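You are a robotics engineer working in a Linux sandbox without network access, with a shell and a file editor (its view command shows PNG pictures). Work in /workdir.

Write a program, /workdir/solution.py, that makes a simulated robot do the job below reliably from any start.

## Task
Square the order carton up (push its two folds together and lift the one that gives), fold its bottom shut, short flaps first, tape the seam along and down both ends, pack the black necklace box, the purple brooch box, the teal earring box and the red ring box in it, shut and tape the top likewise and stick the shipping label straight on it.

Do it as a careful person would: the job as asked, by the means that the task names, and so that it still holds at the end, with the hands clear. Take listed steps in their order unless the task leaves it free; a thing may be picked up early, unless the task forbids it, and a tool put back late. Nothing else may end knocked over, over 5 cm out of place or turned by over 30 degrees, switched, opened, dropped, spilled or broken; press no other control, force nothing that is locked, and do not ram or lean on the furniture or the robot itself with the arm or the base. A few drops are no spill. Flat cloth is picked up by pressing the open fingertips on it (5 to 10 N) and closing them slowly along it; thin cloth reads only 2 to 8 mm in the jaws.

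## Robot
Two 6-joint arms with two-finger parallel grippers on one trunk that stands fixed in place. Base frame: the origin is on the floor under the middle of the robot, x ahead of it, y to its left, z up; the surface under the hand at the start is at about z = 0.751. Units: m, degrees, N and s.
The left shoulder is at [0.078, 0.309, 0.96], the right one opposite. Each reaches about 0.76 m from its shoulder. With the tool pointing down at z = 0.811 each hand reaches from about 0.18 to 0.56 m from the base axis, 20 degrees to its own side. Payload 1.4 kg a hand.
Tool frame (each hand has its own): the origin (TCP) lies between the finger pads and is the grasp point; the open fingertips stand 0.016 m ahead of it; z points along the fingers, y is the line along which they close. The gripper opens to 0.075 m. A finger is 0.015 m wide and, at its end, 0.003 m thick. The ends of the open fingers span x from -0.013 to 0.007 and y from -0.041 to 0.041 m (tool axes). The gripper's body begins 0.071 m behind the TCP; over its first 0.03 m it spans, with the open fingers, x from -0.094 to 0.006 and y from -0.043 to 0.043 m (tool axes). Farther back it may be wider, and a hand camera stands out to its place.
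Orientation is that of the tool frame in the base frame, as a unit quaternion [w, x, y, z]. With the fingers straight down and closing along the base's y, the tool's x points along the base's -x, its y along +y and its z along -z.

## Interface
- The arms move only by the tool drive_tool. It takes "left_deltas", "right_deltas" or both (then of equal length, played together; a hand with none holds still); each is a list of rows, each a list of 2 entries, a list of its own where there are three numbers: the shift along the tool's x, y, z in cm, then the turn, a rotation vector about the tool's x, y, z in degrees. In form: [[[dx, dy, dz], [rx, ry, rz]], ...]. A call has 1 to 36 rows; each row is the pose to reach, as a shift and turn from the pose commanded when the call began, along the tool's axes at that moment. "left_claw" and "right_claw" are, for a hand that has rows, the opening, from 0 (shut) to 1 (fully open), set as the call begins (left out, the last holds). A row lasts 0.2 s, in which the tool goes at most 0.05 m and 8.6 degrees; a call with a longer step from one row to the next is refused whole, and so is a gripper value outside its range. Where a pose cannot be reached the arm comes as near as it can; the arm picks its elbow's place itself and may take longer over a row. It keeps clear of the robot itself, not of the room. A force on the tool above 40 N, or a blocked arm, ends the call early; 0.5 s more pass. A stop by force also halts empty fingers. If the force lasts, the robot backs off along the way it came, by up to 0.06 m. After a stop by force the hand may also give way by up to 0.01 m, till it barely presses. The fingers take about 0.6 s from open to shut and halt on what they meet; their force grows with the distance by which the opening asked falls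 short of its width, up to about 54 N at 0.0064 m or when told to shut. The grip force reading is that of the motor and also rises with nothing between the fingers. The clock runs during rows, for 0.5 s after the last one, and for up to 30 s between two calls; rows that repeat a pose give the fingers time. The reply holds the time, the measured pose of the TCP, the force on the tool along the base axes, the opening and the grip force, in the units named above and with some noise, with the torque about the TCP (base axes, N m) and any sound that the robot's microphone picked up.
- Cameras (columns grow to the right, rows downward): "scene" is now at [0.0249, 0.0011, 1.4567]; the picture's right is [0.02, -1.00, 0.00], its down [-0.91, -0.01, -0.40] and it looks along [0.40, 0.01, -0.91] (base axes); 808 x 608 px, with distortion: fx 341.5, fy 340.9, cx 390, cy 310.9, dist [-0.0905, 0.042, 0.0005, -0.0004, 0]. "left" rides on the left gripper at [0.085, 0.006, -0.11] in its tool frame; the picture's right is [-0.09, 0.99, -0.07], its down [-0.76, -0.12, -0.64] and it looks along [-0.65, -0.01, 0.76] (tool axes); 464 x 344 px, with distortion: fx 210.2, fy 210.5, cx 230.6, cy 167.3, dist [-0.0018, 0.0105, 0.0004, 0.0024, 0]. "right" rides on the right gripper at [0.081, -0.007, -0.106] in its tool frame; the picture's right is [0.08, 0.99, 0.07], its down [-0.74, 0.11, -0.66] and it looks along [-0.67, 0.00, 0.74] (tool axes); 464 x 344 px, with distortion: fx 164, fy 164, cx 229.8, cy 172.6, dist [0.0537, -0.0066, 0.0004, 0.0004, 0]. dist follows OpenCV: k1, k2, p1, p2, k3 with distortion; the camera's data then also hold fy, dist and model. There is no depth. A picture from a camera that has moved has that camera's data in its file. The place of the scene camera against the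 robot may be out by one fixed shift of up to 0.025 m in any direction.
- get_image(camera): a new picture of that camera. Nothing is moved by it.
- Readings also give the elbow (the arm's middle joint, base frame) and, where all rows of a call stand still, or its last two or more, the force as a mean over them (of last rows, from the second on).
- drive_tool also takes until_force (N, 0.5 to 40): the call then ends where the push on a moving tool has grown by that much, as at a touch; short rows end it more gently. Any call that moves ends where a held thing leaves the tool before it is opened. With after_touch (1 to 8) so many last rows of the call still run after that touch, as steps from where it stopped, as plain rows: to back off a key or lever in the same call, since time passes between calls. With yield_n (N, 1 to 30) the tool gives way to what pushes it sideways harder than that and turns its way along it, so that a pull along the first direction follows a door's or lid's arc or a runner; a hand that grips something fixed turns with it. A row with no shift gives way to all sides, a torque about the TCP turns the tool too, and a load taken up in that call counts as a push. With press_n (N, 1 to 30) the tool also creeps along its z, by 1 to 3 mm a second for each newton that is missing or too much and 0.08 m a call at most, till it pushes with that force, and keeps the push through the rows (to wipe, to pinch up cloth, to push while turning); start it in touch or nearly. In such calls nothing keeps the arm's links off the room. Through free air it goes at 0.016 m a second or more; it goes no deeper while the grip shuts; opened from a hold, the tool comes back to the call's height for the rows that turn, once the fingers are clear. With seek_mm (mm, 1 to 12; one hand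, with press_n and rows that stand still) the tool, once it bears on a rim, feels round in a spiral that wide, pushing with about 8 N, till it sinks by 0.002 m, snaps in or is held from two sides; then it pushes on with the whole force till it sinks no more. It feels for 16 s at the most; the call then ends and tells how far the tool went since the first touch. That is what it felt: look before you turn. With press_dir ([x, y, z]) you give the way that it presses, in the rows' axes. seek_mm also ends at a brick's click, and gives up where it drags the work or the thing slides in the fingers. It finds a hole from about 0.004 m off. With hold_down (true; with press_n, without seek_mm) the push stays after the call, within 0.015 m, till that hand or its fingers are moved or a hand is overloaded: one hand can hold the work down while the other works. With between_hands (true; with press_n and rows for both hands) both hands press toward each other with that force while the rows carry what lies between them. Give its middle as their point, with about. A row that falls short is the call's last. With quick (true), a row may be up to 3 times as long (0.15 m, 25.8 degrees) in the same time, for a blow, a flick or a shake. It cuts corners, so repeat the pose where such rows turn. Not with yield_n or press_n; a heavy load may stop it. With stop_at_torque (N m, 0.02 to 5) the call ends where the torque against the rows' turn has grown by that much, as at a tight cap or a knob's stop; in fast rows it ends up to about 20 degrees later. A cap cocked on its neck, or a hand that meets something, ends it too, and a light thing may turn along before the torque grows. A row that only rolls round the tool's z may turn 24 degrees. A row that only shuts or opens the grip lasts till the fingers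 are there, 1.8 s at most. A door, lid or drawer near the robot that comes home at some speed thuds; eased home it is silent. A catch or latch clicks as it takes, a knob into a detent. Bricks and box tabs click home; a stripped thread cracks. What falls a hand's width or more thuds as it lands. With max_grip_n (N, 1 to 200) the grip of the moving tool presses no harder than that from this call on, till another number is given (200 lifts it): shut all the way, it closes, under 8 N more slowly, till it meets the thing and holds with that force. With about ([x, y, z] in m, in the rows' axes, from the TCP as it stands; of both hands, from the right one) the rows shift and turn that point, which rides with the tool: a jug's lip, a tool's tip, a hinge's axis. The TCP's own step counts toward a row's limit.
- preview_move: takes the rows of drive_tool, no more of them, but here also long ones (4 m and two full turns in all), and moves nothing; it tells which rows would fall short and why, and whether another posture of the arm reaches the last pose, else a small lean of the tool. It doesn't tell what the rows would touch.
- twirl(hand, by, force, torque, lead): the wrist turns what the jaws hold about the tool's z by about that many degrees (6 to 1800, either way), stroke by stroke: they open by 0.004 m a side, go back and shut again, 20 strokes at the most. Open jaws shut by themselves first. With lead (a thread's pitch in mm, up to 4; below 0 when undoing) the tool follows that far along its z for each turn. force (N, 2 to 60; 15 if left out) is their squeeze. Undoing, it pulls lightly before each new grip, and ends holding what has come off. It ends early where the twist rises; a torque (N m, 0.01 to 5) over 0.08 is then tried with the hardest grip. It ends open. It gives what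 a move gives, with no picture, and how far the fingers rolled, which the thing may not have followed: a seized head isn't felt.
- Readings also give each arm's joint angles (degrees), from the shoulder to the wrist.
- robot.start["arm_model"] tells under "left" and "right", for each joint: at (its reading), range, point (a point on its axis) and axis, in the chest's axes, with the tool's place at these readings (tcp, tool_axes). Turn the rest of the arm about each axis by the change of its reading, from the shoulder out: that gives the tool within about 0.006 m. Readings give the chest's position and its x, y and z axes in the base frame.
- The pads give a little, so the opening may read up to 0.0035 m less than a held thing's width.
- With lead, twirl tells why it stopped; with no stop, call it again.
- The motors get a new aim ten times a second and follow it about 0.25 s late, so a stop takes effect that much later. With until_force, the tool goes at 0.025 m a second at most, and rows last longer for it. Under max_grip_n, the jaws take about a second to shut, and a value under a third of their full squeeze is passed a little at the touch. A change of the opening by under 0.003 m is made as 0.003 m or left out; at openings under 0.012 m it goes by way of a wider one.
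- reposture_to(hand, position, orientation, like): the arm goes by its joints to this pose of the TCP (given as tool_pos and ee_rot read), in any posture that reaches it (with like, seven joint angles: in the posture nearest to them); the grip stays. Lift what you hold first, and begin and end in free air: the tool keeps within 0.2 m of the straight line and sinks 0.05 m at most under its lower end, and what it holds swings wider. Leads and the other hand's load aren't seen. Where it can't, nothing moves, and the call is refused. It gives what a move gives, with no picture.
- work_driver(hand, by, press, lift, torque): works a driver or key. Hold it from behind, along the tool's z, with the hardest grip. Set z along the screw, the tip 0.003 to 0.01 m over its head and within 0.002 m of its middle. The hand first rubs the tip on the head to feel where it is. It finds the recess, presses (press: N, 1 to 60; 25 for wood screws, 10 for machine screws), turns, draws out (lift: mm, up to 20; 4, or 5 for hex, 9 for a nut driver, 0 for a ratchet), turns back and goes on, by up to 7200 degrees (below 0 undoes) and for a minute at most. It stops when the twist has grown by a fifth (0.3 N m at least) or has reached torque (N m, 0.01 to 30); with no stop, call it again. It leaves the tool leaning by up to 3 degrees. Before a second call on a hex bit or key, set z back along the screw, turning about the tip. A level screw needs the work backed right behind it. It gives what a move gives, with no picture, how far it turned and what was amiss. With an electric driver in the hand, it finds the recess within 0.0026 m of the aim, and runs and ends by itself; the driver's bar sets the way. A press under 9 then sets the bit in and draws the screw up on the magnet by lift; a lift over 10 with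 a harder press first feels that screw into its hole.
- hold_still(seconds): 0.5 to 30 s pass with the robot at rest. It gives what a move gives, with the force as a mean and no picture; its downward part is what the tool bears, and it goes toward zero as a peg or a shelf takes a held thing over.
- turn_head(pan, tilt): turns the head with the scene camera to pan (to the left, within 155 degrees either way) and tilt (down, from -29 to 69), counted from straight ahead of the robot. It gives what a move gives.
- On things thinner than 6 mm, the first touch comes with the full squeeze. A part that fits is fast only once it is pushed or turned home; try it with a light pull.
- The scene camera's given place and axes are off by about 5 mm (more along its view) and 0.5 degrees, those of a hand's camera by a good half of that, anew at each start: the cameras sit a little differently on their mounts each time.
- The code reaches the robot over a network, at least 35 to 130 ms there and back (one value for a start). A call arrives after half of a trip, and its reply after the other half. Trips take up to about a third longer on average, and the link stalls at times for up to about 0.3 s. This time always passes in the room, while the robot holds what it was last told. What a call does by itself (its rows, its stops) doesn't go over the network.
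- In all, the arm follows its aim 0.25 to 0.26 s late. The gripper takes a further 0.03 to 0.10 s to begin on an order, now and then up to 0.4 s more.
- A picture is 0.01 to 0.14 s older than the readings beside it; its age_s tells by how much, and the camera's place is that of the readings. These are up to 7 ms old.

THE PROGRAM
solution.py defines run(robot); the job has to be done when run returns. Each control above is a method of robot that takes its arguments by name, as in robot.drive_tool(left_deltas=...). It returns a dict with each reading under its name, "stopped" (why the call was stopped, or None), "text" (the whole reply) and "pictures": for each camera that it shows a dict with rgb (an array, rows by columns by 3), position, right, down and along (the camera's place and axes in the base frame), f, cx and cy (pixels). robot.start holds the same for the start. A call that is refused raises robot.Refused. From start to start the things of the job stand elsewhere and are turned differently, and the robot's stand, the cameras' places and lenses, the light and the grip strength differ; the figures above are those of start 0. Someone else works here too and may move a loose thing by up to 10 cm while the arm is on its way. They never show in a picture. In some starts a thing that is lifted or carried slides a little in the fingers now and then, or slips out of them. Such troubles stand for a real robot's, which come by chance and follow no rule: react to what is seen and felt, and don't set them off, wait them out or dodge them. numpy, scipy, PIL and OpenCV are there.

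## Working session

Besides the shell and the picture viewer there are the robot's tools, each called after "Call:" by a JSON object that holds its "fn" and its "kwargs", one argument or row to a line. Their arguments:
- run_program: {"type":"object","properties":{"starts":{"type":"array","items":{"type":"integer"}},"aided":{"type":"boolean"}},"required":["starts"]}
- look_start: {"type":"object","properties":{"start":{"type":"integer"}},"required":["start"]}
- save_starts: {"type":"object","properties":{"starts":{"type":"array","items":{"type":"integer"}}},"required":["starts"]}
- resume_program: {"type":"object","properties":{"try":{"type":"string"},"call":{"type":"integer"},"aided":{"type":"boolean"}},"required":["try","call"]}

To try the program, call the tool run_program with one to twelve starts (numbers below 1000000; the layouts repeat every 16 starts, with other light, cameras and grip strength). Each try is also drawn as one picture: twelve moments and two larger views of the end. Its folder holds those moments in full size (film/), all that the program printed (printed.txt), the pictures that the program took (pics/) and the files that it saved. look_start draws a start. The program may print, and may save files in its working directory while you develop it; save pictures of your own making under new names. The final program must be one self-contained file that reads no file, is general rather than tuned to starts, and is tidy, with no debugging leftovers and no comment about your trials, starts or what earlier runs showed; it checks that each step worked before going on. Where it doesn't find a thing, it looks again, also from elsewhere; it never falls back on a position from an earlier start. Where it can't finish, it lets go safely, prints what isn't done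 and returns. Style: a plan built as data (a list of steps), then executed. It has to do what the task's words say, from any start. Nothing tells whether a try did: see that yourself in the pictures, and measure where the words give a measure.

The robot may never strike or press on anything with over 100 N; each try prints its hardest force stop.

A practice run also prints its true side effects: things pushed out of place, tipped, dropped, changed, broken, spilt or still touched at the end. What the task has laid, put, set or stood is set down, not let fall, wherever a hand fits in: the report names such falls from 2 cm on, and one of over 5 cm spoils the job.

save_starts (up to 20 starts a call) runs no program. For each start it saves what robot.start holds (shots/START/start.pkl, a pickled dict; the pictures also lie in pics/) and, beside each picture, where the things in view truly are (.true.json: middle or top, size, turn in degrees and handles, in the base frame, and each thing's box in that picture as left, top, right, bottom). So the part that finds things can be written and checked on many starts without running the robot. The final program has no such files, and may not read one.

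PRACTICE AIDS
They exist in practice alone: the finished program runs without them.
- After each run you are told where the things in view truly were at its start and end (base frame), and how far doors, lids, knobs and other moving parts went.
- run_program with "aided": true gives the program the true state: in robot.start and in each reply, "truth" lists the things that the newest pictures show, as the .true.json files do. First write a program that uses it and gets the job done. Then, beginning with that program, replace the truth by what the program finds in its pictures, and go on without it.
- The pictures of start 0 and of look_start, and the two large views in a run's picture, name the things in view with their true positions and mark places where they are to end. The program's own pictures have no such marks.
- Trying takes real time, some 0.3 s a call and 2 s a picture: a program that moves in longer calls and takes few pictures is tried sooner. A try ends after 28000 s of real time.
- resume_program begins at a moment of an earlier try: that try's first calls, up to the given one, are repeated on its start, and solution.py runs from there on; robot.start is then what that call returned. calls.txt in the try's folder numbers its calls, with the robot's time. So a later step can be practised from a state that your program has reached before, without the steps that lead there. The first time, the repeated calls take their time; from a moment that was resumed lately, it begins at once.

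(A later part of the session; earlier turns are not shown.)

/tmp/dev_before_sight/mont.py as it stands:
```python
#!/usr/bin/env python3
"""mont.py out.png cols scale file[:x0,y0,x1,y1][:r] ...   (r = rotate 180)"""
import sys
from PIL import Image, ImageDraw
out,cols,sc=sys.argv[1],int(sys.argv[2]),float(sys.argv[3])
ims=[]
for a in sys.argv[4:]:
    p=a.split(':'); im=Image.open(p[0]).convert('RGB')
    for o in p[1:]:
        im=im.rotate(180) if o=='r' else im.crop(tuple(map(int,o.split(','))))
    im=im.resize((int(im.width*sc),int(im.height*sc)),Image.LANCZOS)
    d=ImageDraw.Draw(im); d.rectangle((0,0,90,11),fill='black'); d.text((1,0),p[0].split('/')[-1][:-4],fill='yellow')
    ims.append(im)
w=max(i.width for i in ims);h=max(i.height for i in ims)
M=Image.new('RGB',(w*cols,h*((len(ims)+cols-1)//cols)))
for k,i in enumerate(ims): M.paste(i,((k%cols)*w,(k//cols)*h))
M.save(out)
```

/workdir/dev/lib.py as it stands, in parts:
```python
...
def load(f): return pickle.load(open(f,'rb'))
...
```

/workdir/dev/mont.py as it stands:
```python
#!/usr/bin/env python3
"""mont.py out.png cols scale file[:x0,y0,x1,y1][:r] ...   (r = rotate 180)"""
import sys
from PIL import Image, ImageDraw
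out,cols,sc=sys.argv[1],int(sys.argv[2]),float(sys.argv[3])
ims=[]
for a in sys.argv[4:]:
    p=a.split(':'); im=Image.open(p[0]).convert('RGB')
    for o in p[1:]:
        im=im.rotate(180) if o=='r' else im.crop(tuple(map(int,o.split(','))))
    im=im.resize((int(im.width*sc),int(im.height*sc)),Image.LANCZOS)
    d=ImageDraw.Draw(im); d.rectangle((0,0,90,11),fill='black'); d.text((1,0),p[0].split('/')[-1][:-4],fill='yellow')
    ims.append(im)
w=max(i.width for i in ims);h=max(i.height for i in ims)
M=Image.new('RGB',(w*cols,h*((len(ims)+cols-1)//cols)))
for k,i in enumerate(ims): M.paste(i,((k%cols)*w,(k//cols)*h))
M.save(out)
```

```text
truly, at the start (base frame, m): order carton middle [0.466, -0.13, 0.746], turned -87.0 degrees; black necklace box middle [0.392, 0.201, 0.759], turned -120.0 degrees; order carton inside top [0.424, -0.132, 0.82], turned -87.0 degrees; purple brooch box middle [0.351, 0.082, 0.761], turned -90.0 degrees; teal earring box middle [0.457, 0.096, 0.76], turned -101.0 degrees; red ring box middle [0.498, 0.204, 0.765], turned -83.0 degrees; shipping label middle [0.595, 0.101, 0.82], turned -95.0 degrees; order carton left bottom flap middle [0.384, -0.101, 0.752], turned to 0.0 degrees (shut 90.0, open 0.0); order carton front bottom flap middle [0.382, -0.133, 0.746], turned to 0.0 degrees (shut 90.0, open 0.0); order carton left wall middle [0.465, -0.097, 0.752], turned to 2.0 degrees (shut 90.0, open 0.0); order carton back bottom flap middle [0.389, -0.278, 0.755], turned to 0.0 degrees (shut 90.0, open 0.0); order carton back wall middle [0.473, -0.274, 0.755], turned to 178.0 degrees (shut 90.0, open 0.0); order carton left top flap middle [0.545, -0.093, 0.752], turned to 0.0 degrees (shut 90.0, open 0.0); order carton front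 top flap middle [0.55, -0.126, 0.746], turned to 0.0 degrees (shut 90.0, open 0.0); label feeder middle [0.621, 0.098, 0.782], turned -95.0 degrees; order carton back top flap middle [0.557, -0.271, 0.755], turned to 0.0 degrees (shut 90.0, open 0.0)
truly, at the end (base frame, m): order carton middle [0.399, -0.265, 0.794], turned 133.0 degrees; red ring box middle [0.484, -0.274, 0.771], turned 134.0 degrees; shipping label middle [0.431, -0.232, 0.843], turned -138.0 degrees; order carton front top flap middle [0.426, -0.24, 0.841], turned to 90.3 degrees (shut 90.0, open 0.0); order carton left top flap middle [0.498, -0.265, 0.838], turned to 90.0 degrees (shut 90.0, open 0.0); flower brooch middle [0.588, 0.503, 0.75], turned -180.0 degrees; order slip middle [0.595, 0.382, 0.745], turned -68.0 degrees; red tape gun middle [0.553, -0.456, 0.774], turned 37.0 degrees; order carton left wall middle [0.524, -0.291, 0.794], turned to 87.8 degrees (shut 90.0, open 0.0); order carton right top flap middle [0.405, -0.161, 0.838], turned to 90.0 degrees (shut 90.0, open 0.0); order carton back top flap middle [0.477, -0.186, 0.841], turned to 90.3 degrees (shut 90.0, open 0.0); bead bracelet middle [0.608, 0.603, 0.751]
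truly, parts that move: order carton left bottom flap turns from 90 (shut) to 0 (open) degrees: 0 at the start, 0 to 165.5 on the way, 89.9 at the end; order carton front bottom flap turns from 90 (shut) to 0 (open) degrees: 0 at the start, -1.6 to 90.4 on the way, 90.1 at the end; order carton left wall turns from 90 (shut) to 0 (open) degrees: 2 at the start, 2 to 135 on the way, 87.8 at the end; order carton back bottom flap turns from 90 (shut) to 0 (open) degrees: 0 at the start, -7.4 to 90.3 on the way, 90.1 at the end; order carton back wall turns from 90 (shut) to 0 (open) degrees: 178 at the start, 45 to 178 on the way, 92.2 at the end; order carton left top flap turns from 90 (shut) to 0 (open) degrees: 0 at the start, -0.3 to 128.5 on the way, 90 at the end; order carton front top flap turns from 90 (shut) to 0 (open) degrees: 0 at the start, -0.5 to 90.3 on the way, 90.3 at the end; order carton back top flap turns from 90 (shut) to 0 (open) degrees: 0 at the start, -2 to 90.3 on the way, 90.3 at the end
The order is packed, taped and labelled.

start 772: the program ran to its end; ended at 867 s after 497 calls; force stops 0; side effects: none; picture: runs/117_start772/film.png
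truly, at the start (base frame, m): order carton middle [0.477, -0.191, 0.746], turned -85.0 degrees; black necklace box middle [0.321, 0.123, 0.758], turned 115.0 degrees; order carton inside top [0.435, -0.195, 0.82], turned -85.0 degrees; purple brooch box middle [0.253, 0.003, 0.76], turned 168.0 degrees; teal earring box middle [0.393, 0.051, 0.759], turned -87.0 degrees; red ring box middle [0.445, 0.149, 0.764], turned -36.0 degrees; shipping label middle [0.531, 0.06, 0.82], turned -84.0 degrees; flower brooch middle [0.46, 0.455, 0.749], turned -174.0 degrees; order carton front bottom flap middle [0.393, -0.199, 0.746], turned to 0.0 degrees (shut 90.0, open 0.0); order carton left bottom flap middle [0.393, -0.166, 0.752], turned to 0.0 degrees (shut 90.0, open 0.0); order carton back bottom flap middle [0.407, -0.343, 0.754], turned to 0.0 degrees (shut 90.0, open 0.0); order slip middle [0.482, 0.333, 0.745], turned -69.0 degrees; bead bracelet middle [0.469, 0.557, 0.751]; order carton left wall middle [0.474, -0.159, 0.752], turned to 2.0 degrees (shut 90.0, open 0.0); order carton back wall middle [0.491, -0.335, 0.754], turned to 178.0 degrees (shut 90.0, open 0.0); gift box lid middle [0.589, 0.464, 0.771], turned -171.0 degrees
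truly, at the end (base frame, m): order carton middle [0.403, -0.26, 0.793], turned 133.0 degrees; order carton inside top [0.457, -0.21, 0.751], turned 133.0 degrees; red ring box middle [0.494, -0.269, 0.771], turned 131.0 degrees; shipping label middle [0.434, -0.226, 0.842], turned -137.0 degrees; flower brooch middle [0.46, 0.455, 0.749], turned -174.0 degrees; order slip middle [0.482, 0.333, 0.745], turned -69.0 degrees; bead bracelet middle [0.469, 0.557, 0.751]; red tape gun middle [0.499, -0.517, 0.773], turned 30.0 degrees; gift box lid middle [0.589, 0.464, 0.771], turned -171.0 degrees; order carton front top flap middle [0.43, -0.235, 0.841], turned to 90.3 degrees (shut 90.0, open 0.0); gift box middle [0.589, 0.464, 0.759], turned -171.0 degrees; order carton left top flap middle [0.501, -0.259, 0.837], turned to 90.0 degrees (shut 90.0, open 0.0); hang tag middle [0.603, 0.34, 0.745], turned -79.0 degrees; paid stamp middle [0.607, 0.581, 0.78], turned -84.0 degrees; order carton left wall middle [0.528, -0.285, 0.793], turned to 87.3 degrees (shut 90.0, open 0.0); eyelet press lever middle [0.739, 0.455, 0.999], turned to -0.0 degrees (shut 0.0, open 50.0)
truly, parts that move: order carton front bottom flap turns from 90 (shut) to 0 (open) degrees: 0 at the start, -4.5 to 90.4 on the way, 90 at the end; order carton left bottom flap turns from 90 (shut) to 0 (open) degrees: 0 at the start, -0.2 to 161.5 on the way, 89.9 at the end; order carton back bottom flap turns from 90 (shut) to 0 (open) degrees: 0 at the start, -5.1 to 90.3 on the way, 90 at the end; order carton left wall turns from 90 (shut) to 0 (open) degrees: 2 at the start, 2 to 135 on the way, 87.3 at the end; order carton back wall turns from 90 (shut) to 0 (open) degrees: 178 at the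 start, 45 to 178 on the way, 92.7 at the end; order carton left top flap turns from 90 (shut) to 0 (open) degrees: 0 at the start, 0 to 128.6 on the way, 90 at the end; order carton front top flap turns from 90 (shut) to 0 (open) degrees: 0 at the start, -1.2 to 90.4 on the way, 90.3 at the end; eyelet press lever turns from 0 (shut) to 50 (open) degrees: -0 at the start, -0 to -0 on the way, -0 at the end
The order is packed, taped and labelled.

start 789: the program ran to its end; ended at 897 s after 530 calls; force stops 0; side effects: none; picture: runs/117_start789/film.png
truly, at the start (base frame, m): black necklace box middle [0.454, 0.093, 0.771], turned 178.0 degrees; order carton inside top [0.435, -0.275, 0.832], turned -75.0 degrees; purple brooch box middle [0.391, -0.053, 0.773], turned -123.0 degrees; teal earring box middle [0.516, -0.045, 0.772], turned -81.0 degrees; red ring box middle [0.558, 0.049, 0.777], turned -83.0 degrees; shipping label middle [0.644, -0.043, 0.832], turned -112.0 degrees; order carton left bottom flap middle [0.389, -0.253, 0.764], turned to 0.0 degrees (shut 90.0, open 0.0); order carton front bottom flap middle [0.394, -0.286, 0.758], turned to 0.0 degrees (shut 90.0, open 0.0); order carton left wall middle [0.467, -0.232, 0.764], turned to 2.0 degrees (shut 90.0, open 0.0); order carton back bottom flap middle [0.432, -0.426, 0.767], turned to 0.0 degrees (shut 90.0, open 0.0); order carton back wall middle [0.513, -0.404, 0.767], turned to 178.0 degrees (shut 90.0, open 0.0); order carton left top flap middle [0.545, -0.211, 0.764], turned to 0.0 degrees (shut 90.0, open 0.0); order carton front top flap middle [0.557, -0.242, 0.758], turned to 0.0 degrees (shut 90.0, open 0.0); order carton back top flap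 middle [0.595, -0.382, 0.767], turned to 0.0 degrees (shut 90.0, open 0.0); flower brooch middle [0.652, 0.351, 0.761], turned 176.0 degrees; bead bracelet middle [0.678, 0.449, 0.763]
truly, at the end (base frame, m): order carton middle [0.401, -0.266, 0.805], turned 134.0 degrees; order carton inside top [0.455, -0.215, 0.763], turned 134.0 degrees; red ring box middle [0.488, -0.272, 0.783], turned 134.0 degrees; shipping label middle [0.434, -0.233, 0.854], turned -136.0 degrees; order carton front top flap middle [0.428, -0.241, 0.853], turned to 90.3 degrees (shut 90.0, open 0.0); order carton left top flap middle [0.499, -0.264, 0.85], turned to 90.0 degrees (shut 90.0, open 0.0); red tape gun middle [0.525, -0.606, 0.786], turned 23.0 degrees; order carton left wall middle [0.526, -0.29, 0.805], turned to 87.4 degrees (shut 90.0, open 0.0); order carton front bottom flap middle [0.428, -0.241, 0.758], turned to 90.0 degrees (shut 90.0, open 0.0); order carton right top flap middle [0.405, -0.161, 0.85], turned to 90.0 degrees (shut 90.0, open 0.0); order carton back top flap middle [0.477, -0.185, 0.853], turned to 90.3 degrees (shut 90.0, open 0.0); flower brooch middle [0.652, 0.351, 0.761], turned 176.0 degrees; bead bracelet middle [0.678, 0.449, 0.763]; order carton right wall middle [0.379, -0.135, 0.805], turned to 87.4 degrees (shut 90.0, open 0.0)
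truly, parts that move: order carton left bottom flap turns from 90 (shut) to 0 (open) degrees: 0 at the start, -0.3 to 162.8 on the way, 89.8 at the end; order carton front bottom flap turns from 90 (shut) to 0 (open) degrees: 0 at the start, -2.9 to 90.4 on the way, 90 at the end; order carton left wall turns from 90 (shut) to 0 (open) degrees: 2 at the start, 2 to 135 on the way, 87.4 at the end; order carton back bottom flap turns from 90 (shut) to 0 (open) degrees: 0 at the start, -5.6 to 90.3 on the way, 90 at the end; order carton back wall turns from 90 (shut) to 0 (open) degrees: 178 at the start, 45 to 178 on the way, 92.6 at the end; order carton left top flap turns from 90 (shut) to 0 (open) degrees: 0 at the start, -0.1 to 128.6 on the way, 90 at the end; order carton front top flap turns from 90 (shut) to 0 (open) degrees: 0 at the start, -0.9 to 90.3 on the way, 90.3 at the end; order carton back top flap turns from 90 (shut) to 0 (open) degrees: 0 at the start, -3.3 to 90.3 on the way, 90.3 at the end
The order is packed, taped and labelled.

start 806: the program ran to its end; ended at 831 s after 479 calls; force stops 0; side effects: none; picture: runs/117_start806/film.png
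truly, at the start (base frame, m): order carton middle [0.485, -0.188, 0.757], turned -92.0 degrees; black necklace box middle [0.434, 0.191, 0.77], turned -97.0 degrees; order carton inside top [0.443, -0.186, 0.831], turned -92.0 degrees; purple brooch box middle [0.436, 0.056, 0.772], turned -122.0 degrees; teal earring box middle [0.528, 0.078, 0.771], turned -124.0 degrees; red ring box middle [0.557, 0.179, 0.776], turned -98.0 degrees; shipping label middle [0.682, 0.063, 0.831], turned -100.0 degrees; order carton front bottom flap middle [0.401, -0.185, 0.757], turned to 0.0 degrees (shut 90.0, open 0.0); order carton back bottom flap middle [0.396, -0.33, 0.766], turned to 0.0 degrees (shut 90.0, open 0.0); order carton left bottom flap middle [0.406, -0.152, 0.763], turned to 0.0 degrees (shut 90.0, open 0.0); order carton back wall middle [0.48, -0.333, 0.766], turned to 178.0 degrees (shut 90.0, open 0.0); order carton left wall middle [0.487, -0.155, 0.763], turned to 2.0 degrees (shut 90.0, open 0.0); order carton front top flap middle [0.57, -0.191, 0.757], turned to 0.0 degrees (shut 90.0, open 0.0); order carton left top flap middle [0.567, -0.158, 0.763], turned to 0.0 degrees (shut 90.0, open 0.0); order carton back top flap middle [0.564, -0.336, 0.766], turned to 0.0 degrees (shut 90.0, open 0.0); red tape gun middle [0.511, -0.512, 0.785], turned 21.0 degrees
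truly, at the end (base frame, m): order carton middle [0.403, -0.267, 0.805], turned 134.0 degrees; order carton inside top [0.456, -0.216, 0.762], turned 134.0 degrees; red ring box middle [0.49, -0.272, 0.782], turned 135.0 degrees; shipping label middle [0.443, -0.237, 0.854], turned -137.0 degrees; order carton front top flap middle [0.43, -0.242, 0.852], turned to 90.3 degrees (shut 90.0, open 0.0); red tape gun middle [0.513, -0.514, 0.785], turned 32.0 degrees; order carton left top flap middle [0.501, -0.265, 0.849], turned to 90.0 degrees (shut 90.0, open 0.0); order carton left wall middle [0.528, -0.291, 0.805], turned to 87.3 degrees (shut 90.0, open 0.0); order carton right top flap middle [0.407, -0.162, 0.849], turned to 90.0 degrees (shut 90.0, open 0.0); order carton back top flap middle [0.479, -0.186, 0.852], turned to 90.3 degrees (shut 90.0, open 0.0); flower brooch middle [0.667, 0.463, 0.76], turned 175.0 degrees; order slip middle [0.663, 0.34, 0.756], turned -87.0 degrees; order carton right wall middle [0.381, -0.137, 0.805], turned to 87.3 degrees (shut 90.0, open 0.0)
truly, parts that move: order carton front bottom flap turns from 90 (shut) to 0 (open) degrees: 0 at the start, -0.8 to 90.4 on the way, 90 at the end; order carton back bottom flap turns from 90 (shut) to 0 (open) degrees: 0 at the start, -5.3 to 90.3 on the way, 90 at the end; order carton left bottom flap turns from 90 (shut) to 0 (open) degrees: 0 at the start, 0 to 162.5 on the way, 89.8 at the end; order carton back wall turns from 90 (shut) to 0 (open) degrees: 178 at the start, 45 to 178 on the way, 92.7 at the end; order carton left wall turns from 90 (shut) to 0 (open) degrees: 2 at the start, 2 to 135 on the way, 87.3 at the end; order carton front top flap turns from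 90 (shut) to 0 (open) degrees: 0 at the start, -1.4 to 90.3 on the way, 90.3 at the end; order carton left top flap turns from 90 (shut) to 0 (open) degrees: 0 at the start, 0 to 128.5 on the way, 90 at the end; order carton back top flap turns from 90 (shut) to 0 (open) degrees: 0 at the start, -3 to 90.3 on the way, 90.3 at the end
The order is packed, taped and labelled.

start 823: the program ran to its end; ended at 842 s after 495 calls; force stops 0; side effects: none; picture: runs/117_start823/film.png
truly, at the start (base frame, m): order carton middle [0.462, -0.236, 0.755], turned -105.0 degrees; black necklace box middle [0.317, 0.195, 0.767], turned -85.0 degrees; order carton inside top [0.421, -0.225, 0.829], turned -105.0 degrees; purple brooch box middle [0.315, 0.069, 0.769], turned -83.0 degrees; teal earring box middle [0.455, 0.046, 0.768], turned -87.0 degrees; red ring box middle [0.437, 0.135, 0.773], turned -79.0 degrees; shipping label middle [0.57, 0.08, 0.829], turned -85.0 degrees; order carton left bottom flap middle [0.392, -0.183, 0.761], turned to 0.0 degrees (shut 90.0, open 0.0); order carton front bottom flap middle [0.381, -0.214, 0.755], turned to 0.0 degrees (shut 90.0, open 0.0); order carton back bottom flap middle [0.342, -0.353, 0.763], turned to 0.0 degrees (shut 90.0, open 0.0); order carton left wall middle [0.47, -0.204, 0.761], turned to 2.0 degrees (shut 90.0, open 0.0); order carton back wall middle [0.423, -0.376, 0.763], turned to 178.0 degrees (shut 90.0, open 0.0); flower brooch middle [0.506, 0.476, 0.758], turned -175.0 degrees; order carton left top flap middle [0.548, -0.226, 0.761], turned to 0.0 degrees (shut 90.0, open 0.0); order carton front top flap middle [0.543, -0.258, 0.755], turned to 0.0 degrees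 (shut 90.0, open 0.0); order slip middle [0.523, 0.356, 0.754], turned -37.0 degrees
truly, at the end (base frame, m): order carton middle [0.403, -0.263, 0.802], turned 134.0 degrees; red ring box middle [0.491, -0.268, 0.78], turned 44.0 degrees; shipping label middle [0.439, -0.233, 0.851], turned -136.0 degrees; flower brooch middle [0.506, 0.476, 0.758], turned -175.0 degrees; order slip middle [0.523, 0.356, 0.754], turned -37.0 degrees; bead bracelet middle [0.517, 0.577, 0.759]; order carton front top flap middle [0.429, -0.238, 0.85], turned to 90.3 degrees (shut 90.0, open 0.0); order carton left top flap middle [0.501, -0.261, 0.846], turned to 90.0 degrees (shut 90.0, open 0.0); red tape gun middle [0.552, -0.496, 0.782], turned 16.0 degrees; gift box lid middle [0.636, 0.482, 0.78], turned -172.0 degrees; order carton left wall middle [0.528, -0.286, 0.802], turned to 87.3 degrees (shut 90.0, open 0.0); gift box middle [0.636, 0.482, 0.768], turned -172.0 degrees; order carton right top flap middle [0.407, -0.158, 0.846], turned to 90.0 degrees (shut 90.0, open 0.0); order carton back top flap middle [0.478, -0.181, 0.85], turned to 90.3 degrees (shut 90.0, open 0.0); hang tag middle [0.647, 0.358, 0.754], turned -80.0 degrees
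truly, parts that move: order carton left bottom flap turns from 90 (shut) to 0 (open) degrees: 0 at the start, 0 to 164.9 on the way, 89.9 at the end; order carton front bottom flap turns from 90 (shut) to 0 (open) degrees: 0 at the start, -0.9 to 90.4 on the way, 90.1 at the end; order carton back bottom flap turns from 90 (shut) to 0 (open) degrees: 0 at the start, -7.3 to 90.3 on the way, 90 at the end; order carton left wall turns from 90 (shut) to 0 (open) degrees: 2 at the start, 2 to 135 on the way, 87.3 at the end; order carton back wall turns from 90 (shut) to 0 (open) degrees: 178 at the start, 45 to 178 on the way, 92.7 at the end; order carton left top flap turns from 90 (shut) to 0 (open) degrees: 0 at the start, 0 to 128.6 on the way, 90 at the end; order carton front top flap turns from 90 (shut) to 0 (open) degrees: 0 at the start, -4.2 to 90.3 on the way, 90.3 at the end; order carton back top flap turns from 90 (shut) to 0 (open) degrees: 0 at the start, -3.4 to 90.3 on the way, 90.3 at the end
The order is packed, taped and labelled.

start 840: the program ran to its end; ended at 899 s after 503 calls; force stops 0; side effects: none; picture: runs/117_start840/film.png
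truly, at the start (base frame, m): black necklace box middle [0.324, 0.234, 0.769], turned 12.0 degrees; order carton inside top [0.322, -0.15, 0.831], turned -109.0 degrees; purple brooch box middle [0.278, 0.08, 0.771], turned -103.0 degrees; teal earring box middle [0.394, 0.107, 0.77], turned -87.0 degrees; red ring box middle [0.402, 0.187, 0.775], turned -79.0 degrees; shipping label middle [0.527, 0.104, 0.83], turned -89.0 degrees; order carton left wall middle [0.373, -0.133, 0.763], turned to 2.0 degrees (shut 90.0, open 0.0); order carton front bottom flap middle [0.283, -0.136, 0.757], turned to 0.0 degrees (shut 90.0, open 0.0); order carton left bottom flap middle [0.297, -0.106, 0.763], turned to 0.0 degrees (shut 90.0, open 0.0); order carton back wall middle [0.314, -0.3, 0.765], turned to 178.0 degrees (shut 90.0, open 0.0); order carton front top flap middle [0.442, -0.191, 0.757], turned to 0.0 degrees (shut 90.0, open 0.0); order carton left top flap middle [0.449, -0.159, 0.763], turned to 0.0 degrees (shut 90.0, open 0.0); order carton back bottom flap middle [0.235, -0.273, 0.765], turned to 0.0 degrees (shut 90.0, open 0.0); order carton back top flap middle [0.394, -0.328, 0.765], turned to 0.0 degrees (shut 90.0, open 0.0); flower brooch middle [0.481, 0.504, 0.76], turned -178.0 degrees; order slip middle [0.487, 0.38, 0.755], turned -99.0 degrees
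truly, at the end (base frame, m): order carton middle [0.4, -0.264, 0.804], turned 132.0 degrees; red ring box middle [0.49, -0.274, 0.781], turned 40.0 degrees; shipping label middle [0.431, -0.229, 0.853], turned -138.0 degrees; order slip middle [0.487, 0.38, 0.755], turned -99.0 degrees; flower brooch middle [0.481, 0.504, 0.76], turned -178.0 degrees; red tape gun middle [0.492, -0.467, 0.784], turned 31.0 degrees; order carton front top flap middle [0.427, -0.239, 0.851], turned to 90.3 degrees (shut 90.0, open 0.0); bead bracelet middle [0.497, 0.604, 0.761]; order carton left top flap middle [0.498, -0.264, 0.848], turned to 90.0 degrees (shut 90.0, open 0.0); gift box lid middle [0.611, 0.504, 0.782], turned -175.0 degrees; gift box middle [0.611, 0.504, 0.77], turned -175.0 degrees; hang tag middle [0.616, 0.379, 0.755], turned -83.0 degrees; order carton left wall middle [0.524, -0.29, 0.804], turned to 87.3 degrees (shut 90.0, open 0.0); order carton right top flap middle [0.407, -0.159, 0.848], turned to 90.0 degrees (shut 90.0, open 0.0); order carton back top flap middle [0.478, -0.184, 0.851], turned to 90.3 degrees (shut 90.0, open 0.0); bracelet sleeve middle [0.585, -0.693, 0.761], turned -88.0 degrees
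truly, parts that move: order carton left wall turns from 90 (shut) to 0 (open) degrees: 2 at the start, 2 to 135 on the way, 87.3 at the end; order carton front bottom flap turns from 90 (shut) to 0 (open) degrees: 0 at the start, -1 to 90.4 on the way, 90 at the end; order carton left bottom flap turns from 90 (shut) to 0 (open) degrees: 0 at the start, 0 to 163.8 on the way, 89.9 at the end; order carton back wall turns from 90 (shut) to 0 (open) degrees: 178 at the start, 87.6 to 178 on the way, 92.7 at the end; order carton front top flap turns from 90 (shut) to 0 (open) degrees: 0 at the start, -1.3 to 90.3 on the way, 90.3 at the end; order carton left top flap turns from 90 (shut) to 0 (open) degrees: 0 at the start, -0.3 to 128.5 on the way, 90 at the end; order carton back bottom flap turns from 90 (shut) to 0 (open) degrees: 0 at the start, -6.4 to 90.3 on the way, 90 at the end; order carton back top flap turns from 90 (shut) to 0 (open) degrees: 0 at the start, -3.5 to 90.3 on the way, 90.3 at the end
The order is packed, taped and labelled.

start 857: the program ran to its end; ended at 858 s after 512 calls; force stops 0; side effects: none; picture: runs/117_start857/film.png
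truly, at the start (base frame, m): order carton middle [0.489, -0.088, 0.746], turned -124.0 degrees; black necklace box middle [0.378, 0.259, 0.759], turned -107.0 degrees; order carton inside top [0.454, -0.065, 0.82], turned -124.0 degrees; purple brooch box middle [0.32, 0.173, 0.761], turned -134.0 degrees; teal earring box middle [0.445, 0.169, 0.76], turned -94.0 degrees; red ring box middle [0.499, 0.29, 0.765], turned -102.0 degrees; shipping label middle [0.582, 0.181, 0.82], turned -88.0 degrees; order carton back bottom flap middle [0.339, -0.162, 0.755], turned to 0.0 degrees (shut 90.0, open 0.0); order carton front bottom flap middle [0.419, -0.041, 0.746], turned to 0.0 degrees (shut 90.0, open 0.0); order carton back wall middle [0.409, -0.209, 0.755], turned to 178.0 degrees (shut 90.0, open 0.0); order carton left bottom flap middle [0.44, -0.016, 0.752], turned to 0.0 degrees (shut 90.0, open 0.0); order carton left wall middle [0.507, -0.061, 0.752], turned to 2.0 degrees (shut 90.0, open 0.0); order carton back top flap middle [0.479, -0.255, 0.755], turned to 0.0 degrees (shut 90.0, open 0.0); order carton front top flap middle [0.559, -0.135, 0.746], turned to 0.0 degrees (shut 90.0, open 0.0); order carton left top flap middle [0.575, -0.106, 0.752], turned to 0.0 degrees (shut 90.0, open 0.0); red tape gun middle [0.548, -0.391, 0.774], turned 27.0 degrees
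truly, at the end (base frame, m): order carton middle [0.402, -0.264, 0.794], turned 134.0 degrees; red ring box middle [0.486, -0.269, 0.771], turned -46.0 degrees; shipping label middle [0.437, -0.234, 0.843], turned -137.0 degrees; order carton front top flap middle [0.428, -0.238, 0.841], turned to 90.3 degrees (shut 90.0, open 0.0); order slip middle [0.583, 0.473, 0.745], turned -90.0 degrees; order carton left top flap middle [0.501, -0.262, 0.838], turned to 90.0 degrees (shut 90.0, open 0.0); flower brooch middle [0.577, 0.583, 0.749], turned -180.0 degrees; order carton left wall middle [0.527, -0.288, 0.794], turned to 87.7 degrees (shut 90.0, open 0.0); red tape gun middle [0.542, -0.382, 0.774], turned 29.0 degrees; order carton right top flap middle [0.406, -0.159, 0.838], turned to 90.0 degrees (shut 90.0, open 0.0); order carton back top flap middle [0.478, -0.183, 0.841], turned to 90.3 degrees (shut 90.0, open 0.0); label feeder middle [0.607, 0.182, 0.782], turned -88.0 degrees
truly, parts that move: order carton back bottom flap turns from 90 (shut) to 0 (open) degrees: 0 at the start, -6 to 90.3 on the way, 90.1 at the end; order carton front bottom flap turns from 90 (shut) to 0 (open) degrees: 0 at the start, -2.3 to 90.4 on the way, 90.1 at the end; order carton back wall turns from 90 (shut) to 0 (open) degrees: 178 at the start, 45 to 178 on the way, 92.3 at the end; order carton left bottom flap turns from 90 (shut) to 0 (open) degrees: 0 at the start, 0 to 163.4 on the way, 89.9 at the end; order carton left wall turns from 90 (shut) to 0 (open) degrees: 2 at the start, 2 to 135 on the way, 87.7 at the end; order carton back top flap turns from 90 (shut) to 0 (open) degrees: 0 at the start, -3.3 to 90.3 on the way, 90.3 at the end; order carton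 front top flap turns from 90 (shut) to 0 (open) degrees: 0 at the start, -0.8 to 90.4 on the way, 90.3 at the end; order carton left top flap turns from 90 (shut) to 0 (open) degrees: 0 at the start, -0.1 to 128.6 on the way, 90 at the end
The order is packed, taped and labelled.

start 874: the program ran to its end; ended at 866 s after 515 calls; force stops 0; side effects: none; picture: runs/117_start874/film.png
truly, at the start (base frame, m): order carton middle [0.531, -0.232, 0.758], turned -111.0 degrees; black necklace box middle [0.4, 0.118, 0.77], turned 75.0 degrees; order carton inside top [0.492, -0.217, 0.832], turned -111.0 degrees; purple brooch box middle [0.342, -0.016, 0.772], turned 149.0 degrees; teal earring box middle [0.52, -0.013, 0.771], turned -88.0 degrees; red ring box middle [0.525, 0.101, 0.776], turned -51.0 degrees; shipping label middle [0.628, -0.027, 0.831], turned -96.0 degrees; order carton back bottom flap middle [0.399, -0.336, 0.766], turned to 0.0 degrees (shut 90.0, open 0.0); order carton front bottom flap middle [0.452, -0.201, 0.758], turned to 0.0 degrees (shut 90.0, open 0.0); order carton left bottom flap middle [0.468, -0.172, 0.764], turned to 0.0 degrees (shut 90.0, open 0.0); order carton back wall middle [0.478, -0.367, 0.766], turned to 178.0 degrees (shut 90.0, open 0.0); order carton left wall middle [0.543, -0.202, 0.764], turned to 2.0 degrees (shut 90.0, open 0.0); order carton back top flap middle [0.556, -0.398, 0.766], turned to 0.0 degrees (shut 90.0, open 0.0); order carton front top flap middle [0.609, -0.263, 0.758], turned to 0.0 degrees (shut 90.0, open 0.0); order carton left top flap middle [0.618, -0.232, 0.764], turned to 0.0 degrees (shut 90.0, open 0.0); flower brooch middle [0.639, 0.374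, 0.761], turned 174.0 degrees
truly, at the end (base frame, m): order carton middle [0.401, -0.267, 0.805], turned 134.0 degrees; red ring box middle [0.49, -0.28, 0.782], turned 44.0 degrees; shipping label middle [0.441, -0.24, 0.854], turned -135.0 degrees; red tape gun middle [0.495, -0.559, 0.785], turned -3.0 degrees; order carton front top flap middle [0.428, -0.242, 0.852], turned to 90.3 degrees (shut 90.0, open 0.0); order carton left top flap middle [0.502, -0.266, 0.849], turned to 90.0 degrees (shut 90.0, open 0.0); order carton left wall middle [0.528, -0.292, 0.805], turned to 89.2 degrees (shut 90.0, open 0.0); order carton right top flap middle [0.406, -0.164, 0.849], turned to 90.0 degrees (shut 90.0, open 0.0); order carton back top flap middle [0.48, -0.188, 0.852], turned to 90.3 degrees (shut 90.0, open 0.0); flower brooch middle [0.639, 0.374, 0.761], turned 174.0 degrees; order carton right wall middle [0.38, -0.138, 0.805], turned to 89.2 degrees (shut 90.0, open 0.0); bead bracelet middle [0.67, 0.471, 0.762]; order slip middle [0.635, 0.253, 0.756], turned -50.0 degrees
truly, parts that move: order carton back bottom flap turns from 90 (shut) to 0 (open) degrees: 0 at the start, -6.6 to 90.4 on the way, 90.1 at the end; order carton front bottom flap turns from 90 (shut) to 0 (open) degrees: 0 at the start, -5.2 to 90.4 on the way, 90.1 at the end; order carton left bottom flap turns from 90 (shut) to 0 (open) degrees: 0 at the start, 0 to 161.1 on the way, 89.8 at the end; order carton back wall turns from 90 (shut) to 0 (open) degrees: 178 at the start, 45 to 178 on the way, 90.8 at the end; order carton left wall turns from 90 (shut) to 0 (open) degrees: 2 at the start, 2 to 135 on the way, 89.2 at the end; order carton back top flap turns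 from 90 (shut) to 0 (open) degrees: 0 at the start, -2.3 to 90.3 on the way, 90.3 at the end; order carton front top flap turns from 90 (shut) to 0 (open) degrees: 0 at the start, -0.6 to 90.3 on the way, 90.3 at the end; order carton left top flap turns from 90 (shut) to 0 (open) degrees: 0 at the start, -0.3 to 128.5 on the way, 90 at the end
The order is packed, taped and labelled.

start 891: the program ran to its end; ended at 938 s after 534 calls; force stops 0; side effects: none; picture: runs/117_start891/film.png
truly, at the start (base frame, m): black necklace box middle [0.503, 0.251, 0.767], turned 124.0 degrees; order carton inside top [0.503, -0.051, 0.829], turned -135.0 degrees; purple brooch box middle [0.437, 0.13, 0.769], turned 19.0 degrees; teal earring box middle [0.532, 0.101, 0.768], turned -110.0 degrees; red ring box middle [0.6, 0.167, 0.773], turned -106.0 degrees; shipping label middle [0.689, 0.094, 0.828], turned -95.0 degrees; order carton back bottom flap middle [0.371, -0.123, 0.763], turned to 0.0 degrees (shut 90.0, open 0.0); order carton right bottom flap middle [0.35, -0.149, 0.757], turned to -0.0 degrees (shut 90.0, open 0.0); order carton back wall middle [0.431, -0.183, 0.763], turned to 178.0 degrees (shut 90.0, open 0.0); order carton front bottom flap middle [0.474, -0.021, 0.755], turned to 0.0 degrees (shut 90.0, open 0.0); order carton back top flap middle [0.49, -0.242, 0.763], turned to 0.0 degrees (shut 90.0, open 0.0); order carton left bottom flap middle [0.499, 0.0, 0.761], turned to 0.0 degrees (shut 90.0, open 0.0); order carton left wall middle [0.556, -0.057, 0.761], turned to 2.0 degrees (shut 90.0, open 0.0); order carton front top flap middle [0.593, -0.14, 0.755], turned to 0.0 degrees (shut 90.0, open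 0.0); order carton left top flap middle [0.613, -0.115, 0.761], turned to 0.0 degrees (shut 90.0, open 0.0)
truly, at the end (base frame, m): order carton middle [0.415, -0.268, 0.802], turned 135.0 degrees; red ring box middle [0.501, -0.272, 0.779], turned 45.0 degrees; shipping label middle [0.446, -0.239, 0.852], turned -135.0 degrees; order carton front top flap middle [0.441, -0.243, 0.849], turned to 90.3 degrees (shut 90.0, open 0.0); red tape gun middle [0.541, -0.44, 0.782], turned 14.0 degrees; order carton left top flap middle [0.514, -0.265, 0.846], turned to 90.0 degrees (shut 90.0, open 0.0); order carton left wall middle [0.541, -0.29, 0.802], turned to 87.3 degrees (shut 90.0, open 0.0); order carton right top flap middle [0.417, -0.163, 0.846], turned to 90.0 degrees (shut 90.0, open 0.0); order carton back top flap middle [0.49, -0.185, 0.849], turned to 90.3 degrees (shut 90.0, open 0.0)
truly, parts that move: order carton back bottom flap turns from 90 (shut) to 0 (open) degrees: 0 at the start, -7.3 to 90.3 on the way, 90 at the end; order carton right bottom flap turns from 90 (shut) to 0 (open) degrees: -0 at the start, -1.4 to 166.1 on the way, 89.7 at the end; order carton back wall turns from 90 (shut) to 0 (open) degrees: 178 at the start, 45 to 178 on the way, 92.7 at the end; order carton front bottom flap turns from 90 (shut) to 0 (open) degrees: 0 at the start, -1.1 to 90.4 on the way, 90 at the end; order carton back top flap turns from 90 (shut) to 0 (open) degrees: 0 at the start, -2.4 to 90.3 on the way, 90.3 at the end; order carton left bottom flap turns from 90 (shut) to 0 (open) degrees: 0 at the start, 0 to 160.9 on the way, 89.7 at the end; order carton left wall turns from 90 (shut) to 0 (open) degrees: 2 at the start, 2 to 135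 on the way, 87.3 at the end; order carton front top flap turns from 90 (shut) to 0 (open) degrees: 0 at the start, -1 to 90.4 on the way, 90.3 at the end
The order is packed, taped and labelled.
```

```bash
cd /workdir && cat /tmp/mont.py && python3 /tmp/mont.py 117
```

```text
import sys, glob
from PIL import Image, ImageDraw
ds=sorted(glob.glob('/workdir/runs/%s_start*'%sys.argv[1]))
im=Image.new('RGB',(4*330,3*300))
for i,d in enumerate(ds):
    f=sorted(glob.glob(d+'/pics/*_scene.png'))[-1]
    a=Image.open(f).convert('RGB').crop((375,235,573,415)).resize((330,300),Image.LANCZOS)
    ImageDraw.Draw(a).text((4,4),d.split('start')[1],fill=(255,255,255))
    im.paste(a,(330*(i%4),300*(i//4)))
im.save('/tmp/m.png')
```

View /tmp/m.png

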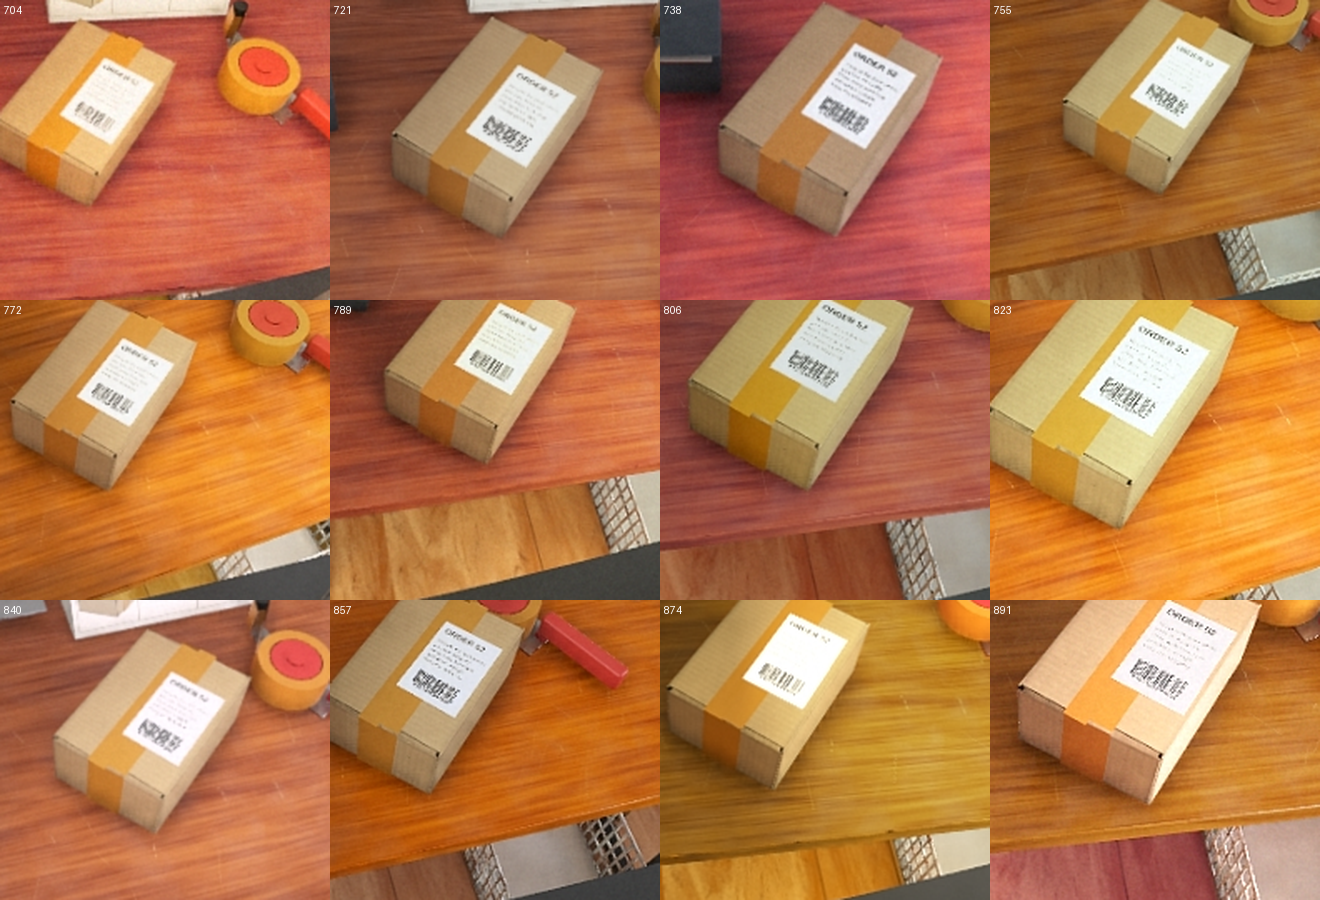

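View /workdir/runs/117_start891/film.png

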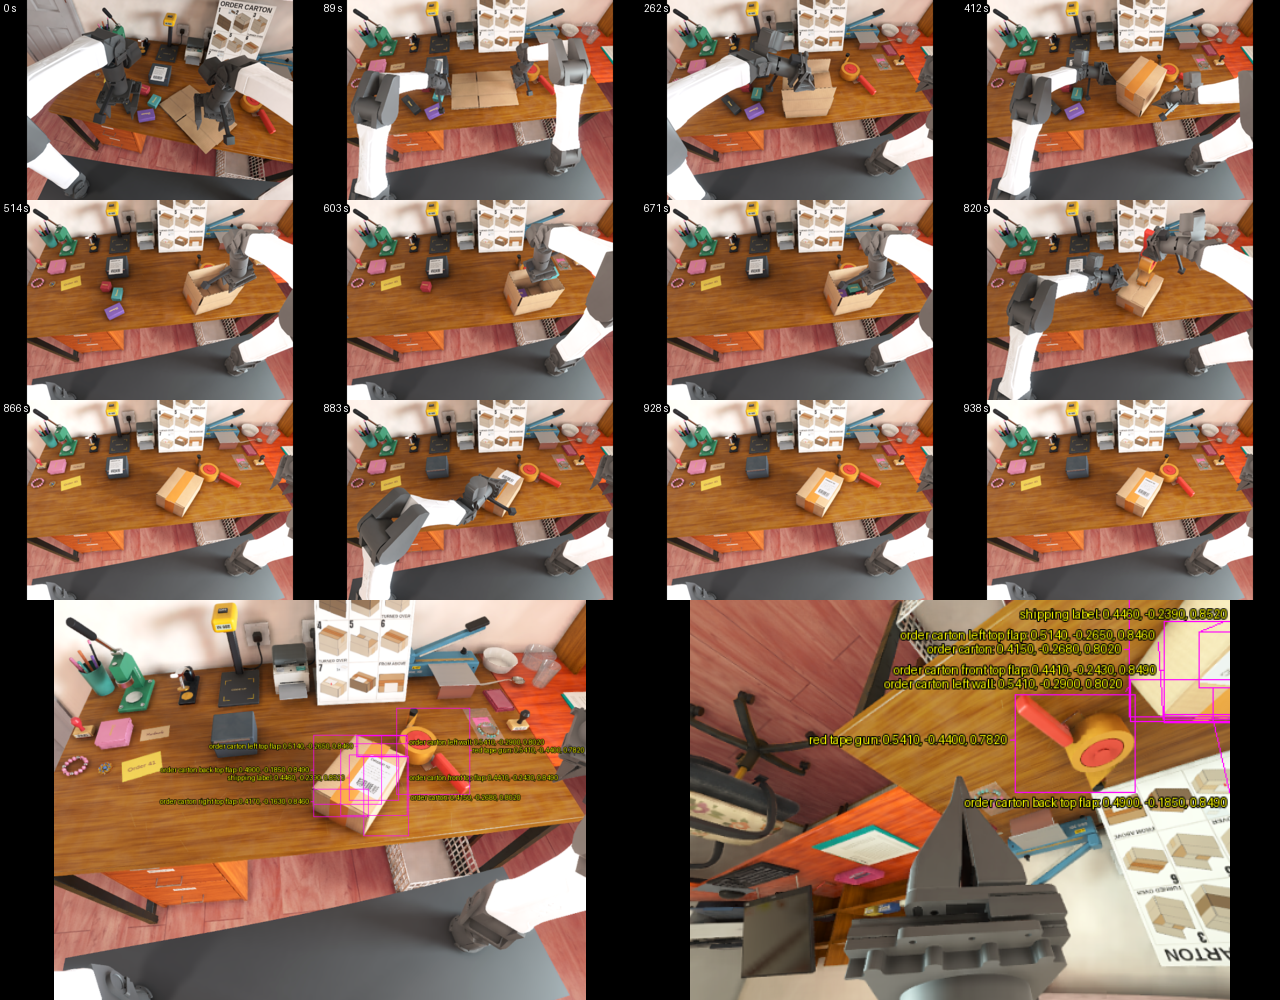

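```bash
cd /workdir && grep -n "def is_gun_home" -A8 solution.py; grep -n "def is_taped" -A28 solution.py; grep -n "def tape_seam" -A75 solution.py | cut -c1-170
```

```text
2287:def is_gun_home(job):
2288-    gun, home = job.things["gun"], job.gun_home
2289-    return (np.array(apart((gun.p, gun.R), (home.p, home.R))) < [0.035, 18]).all()
2290-
2291-
2292-def shove_gun(job, track):
2293-    """Draw the shut fingertips through some points, each given with the way in which they push there."""
2294-    room, gun = job.room, job.things["gun"]
2295-    others, table = room.blocks(["gun", "table"]), np.array(room.things["table"])
2260:def is_taped(job):
2261-    carton = see_carton(job)
2262-    return taped(job.view, carton, job.tints) > 0.8 and not job.strip_unfinished
2263-
2264-
2265-def put_gun_back(job):
2266-    if not see_held_gun(job):
2267-        job.fallen.add("gun")
2268-    arm, home, held = job.arm["right"], job.gun_home, job.held
2269-    pose = first_in_reach(job, ((home.p - R @ held.p, R) for R in (turn(Z, askew) @ home.R @ held.R.T for askew in range(42))))
2270-    job.go("right", raised(pose, 0.07))
2271-    check_gun_held(job)
2272-    job.move({"right": raised(pose, 0.004)}, step=0.015)
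2273-    arm.weight = 0.0
2274-    job.move({"right": pose}, rest=1)
2275-    job.jaws("right", 0.045)
2276-    job.room.drop("right")
2277-    job.move({"right": raised(pose, 0.07)})
2278-    job.note("gun", held_at(job, pose))
2279-    job.park()
2280-    see_gun(job)
2281-
2282-
2283-def is_gun_handy(job):
2284-    return job.things["gun"].R[2, 2] > 0.9 and job.room.squeeze({"right": gun_grasp(job)}, 0.06, job.room.blocks(["gun", "table"])) < 4
2285-
2286-
2287-def is_gun_home(job):
2288-    gun, home = job.things["gun"], job.gun_home
2199:def tape_seam(job):
2200-    """Roll the tape up one end, along the seam and down the other end, and cut it there."""
2201-    room, c, left, right = job.room, job.carton, job.arm["left"], job.arm["right"]
2202-    way, across, lid, harder = -c.R[:, 0], c.R[:, 1], c.lid, 1 + 0.2 * job.troubles.count(NO_TAPE)
2203-
2204-    def roller(s, z, tilt, *_):
2205-        nose = turn(across, tilt) @ -way
2206-        R = np.c_[nose, cross(nose, across), -across] @ job.held.R.T
2207-        return lid + s * way + z * Z - R @ job.held.at(Gun.ROLLER), R
2208-
2209-    def roll(row):
2210-        job.move({"right": roller(*row)}, step=row[5], spin=4, push={"right": harder * (row[3] * way + row[4] * Z)})
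2211-
2212-    def lay(rows):
2213-        check(see_held_gun(job), GUN_SLID)
2214-        right.at = job.held.at(Gun.ROLLER)
2215-        for row in rows:
2216-            roll(row)
2217-        check(job.heard("rip"), NO_TAPE)
2218-
2219-    def beside(x):
2220-        return touch(lid + 0.056 * across + x[2] * way, -Z, turn(Z, x[0]) @ leaning(-across, x[1]) @ turn(Z, x[3]))
2221-
2222-    check(see_held_gun(job), GUN_SLID)
2223-    swept = [room.balls("right", right.ahead(right.joints(roller(*row)), NONE)) for row in (*ALONG_THE_REST, *DOWN_THE_OTHER_END[1:3], CUT[2])]
2224-    blocks = np.vstack([room.blocks(["carton"]), block(lid + 0.15 * Z, c.R, [0.7, 0.05, 0.3])])
2225-
2226-    def hindrance(x):
2227-        cost = room.squeeze({"left": beside(x)}, 0, blocks, snug=c.blocks())
2228-        if cost > 8:
2229-            return cost + 8
2230-        arm = link_balls(left.kin, left.ahead(left.joints(beside(x)), -14 * Z))
2231-        return cost + 4 * max(0, 1 - min(room.between(arm, balls) for balls in swept) / 0.02) ** 2
2232-
2233-    x, _ = tune(hindrance, [45, 70, 0.03, 0], [12, 6, 0.004, 15], 5, 15)
2234-    turn_gun_upright(job, roller(-0.15, -0.042, 85))
2235-    job.go("right", roller(-0.15, -0.042, 85))
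2236-    check_gun_held(job)
2237-    job.bear(left=-HOLD_DOWN * Z)
2238-    job.strip_unfinished = True
2239-    lay(UP_THE_FIRST_END)
2240-    lid = lid + way * np.clip((held_at(job, right.pose).at(Gun.ROLLER) - lid) @ way + 0.12, -0.006, 0.006)
2241-    lay(TO_THE_MIDDLE)
2242-    job.bear(left=NONE, right=-6 * Z)
2243-    job.move({"left": [raised(left.aim, 0.015), raised(beside(x), 0.015), beside(x)]}, step=0.015, claws={"left": 0})
2244-    job.bear(left=-7 * Z)
2245-    lay(ALONG_THE_REST)
2246-    job.bear(left=2 * way - HOLD_DOWN * Z)
2247-    lay(DOWN_THE_OTHER_END)
2248-    job.strip_unfinished = False
2249-    for row in CUT:
2250-        roll(row)
2251-        if job.heard("snap"):
2252-            break
2253-    roll((0.15, -0.04, row[2], 0, 0, 0.008))
2254-    job.bear(left=NONE)
2255-    job.move({"left": [raised(backed(left.aim, 0.005), 0.02), raised(backed(left.aim, 0.02), 0.035)]})
2256-    roll((0.16, 0.05, row[2], 0, 0, 0.025))
2257-    right.at = TIP
2258-
2259-
2260-def is_taped(job):
2261-    carton = see_carton(job)
2262-    return taped(job.view, carton, job.tints) > 0.8 and not job.strip_unfinished
2263-
2264-
2265-def put_gun_back(job):
2266-    if not see_held_gun(job):
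2267-        job.fallen.add("gun")
2268-    arm, home, held = job.arm["right"], job.gun_home, job.held
2269-    pose = first_in_reach(job, ((home.p - R @ held.p, R) for R in (turn(Z, askew) @ home.R @ held.R.T for askew in range(42))))
2270-    job.go("right", raised(pose, 0.07))
2271-    check_gun_held(job)
2272-    job.move({"right": raised(pose, 0.004)}, step=0.015)
2273-    arm.weight = 0.0
2274-    job.move({"right": pose}, rest=1)
```

```bash
cd /workdir && cat > /tmp/inside.py <<'EOP'
import sys, glob, json
import numpy as np
from PIL import Image, ImageDraw
ds=sorted(glob.glob('/workdir/runs/%s_start*'%sys.argv[1]))
im=Image.new('RGB',(4*330,3*245))
for i,d in enumerate(ds):
    fs=sorted(glob.glob(d+'/pics/*_right.png'))
    pick=None
    for f in fs:
        j=json.load(open(f[:-3]+'json'))
        p=j.get('position') or j.get('pos')
        if 0.3<p[0]<0.55 and 1.03<p[2]<1.16 and j['along'][2]<-0.6 and j['along'][1]>0.35: pick=f
    a=Image.open(pick).convert('RGB').resize((330,245),Image.LANCZOS)
    ImageDraw.Draw(a).text((4,4),d.split('start')[1]+' '+pick.split('/')[-1],fill=(255,255,255))
    im.paste(a,(330*(i%4),245*(i//4)))
im.save('/tmp/m.png')
EOP
python3 /tmp/inside.py 117
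```

```text
(no output)
```

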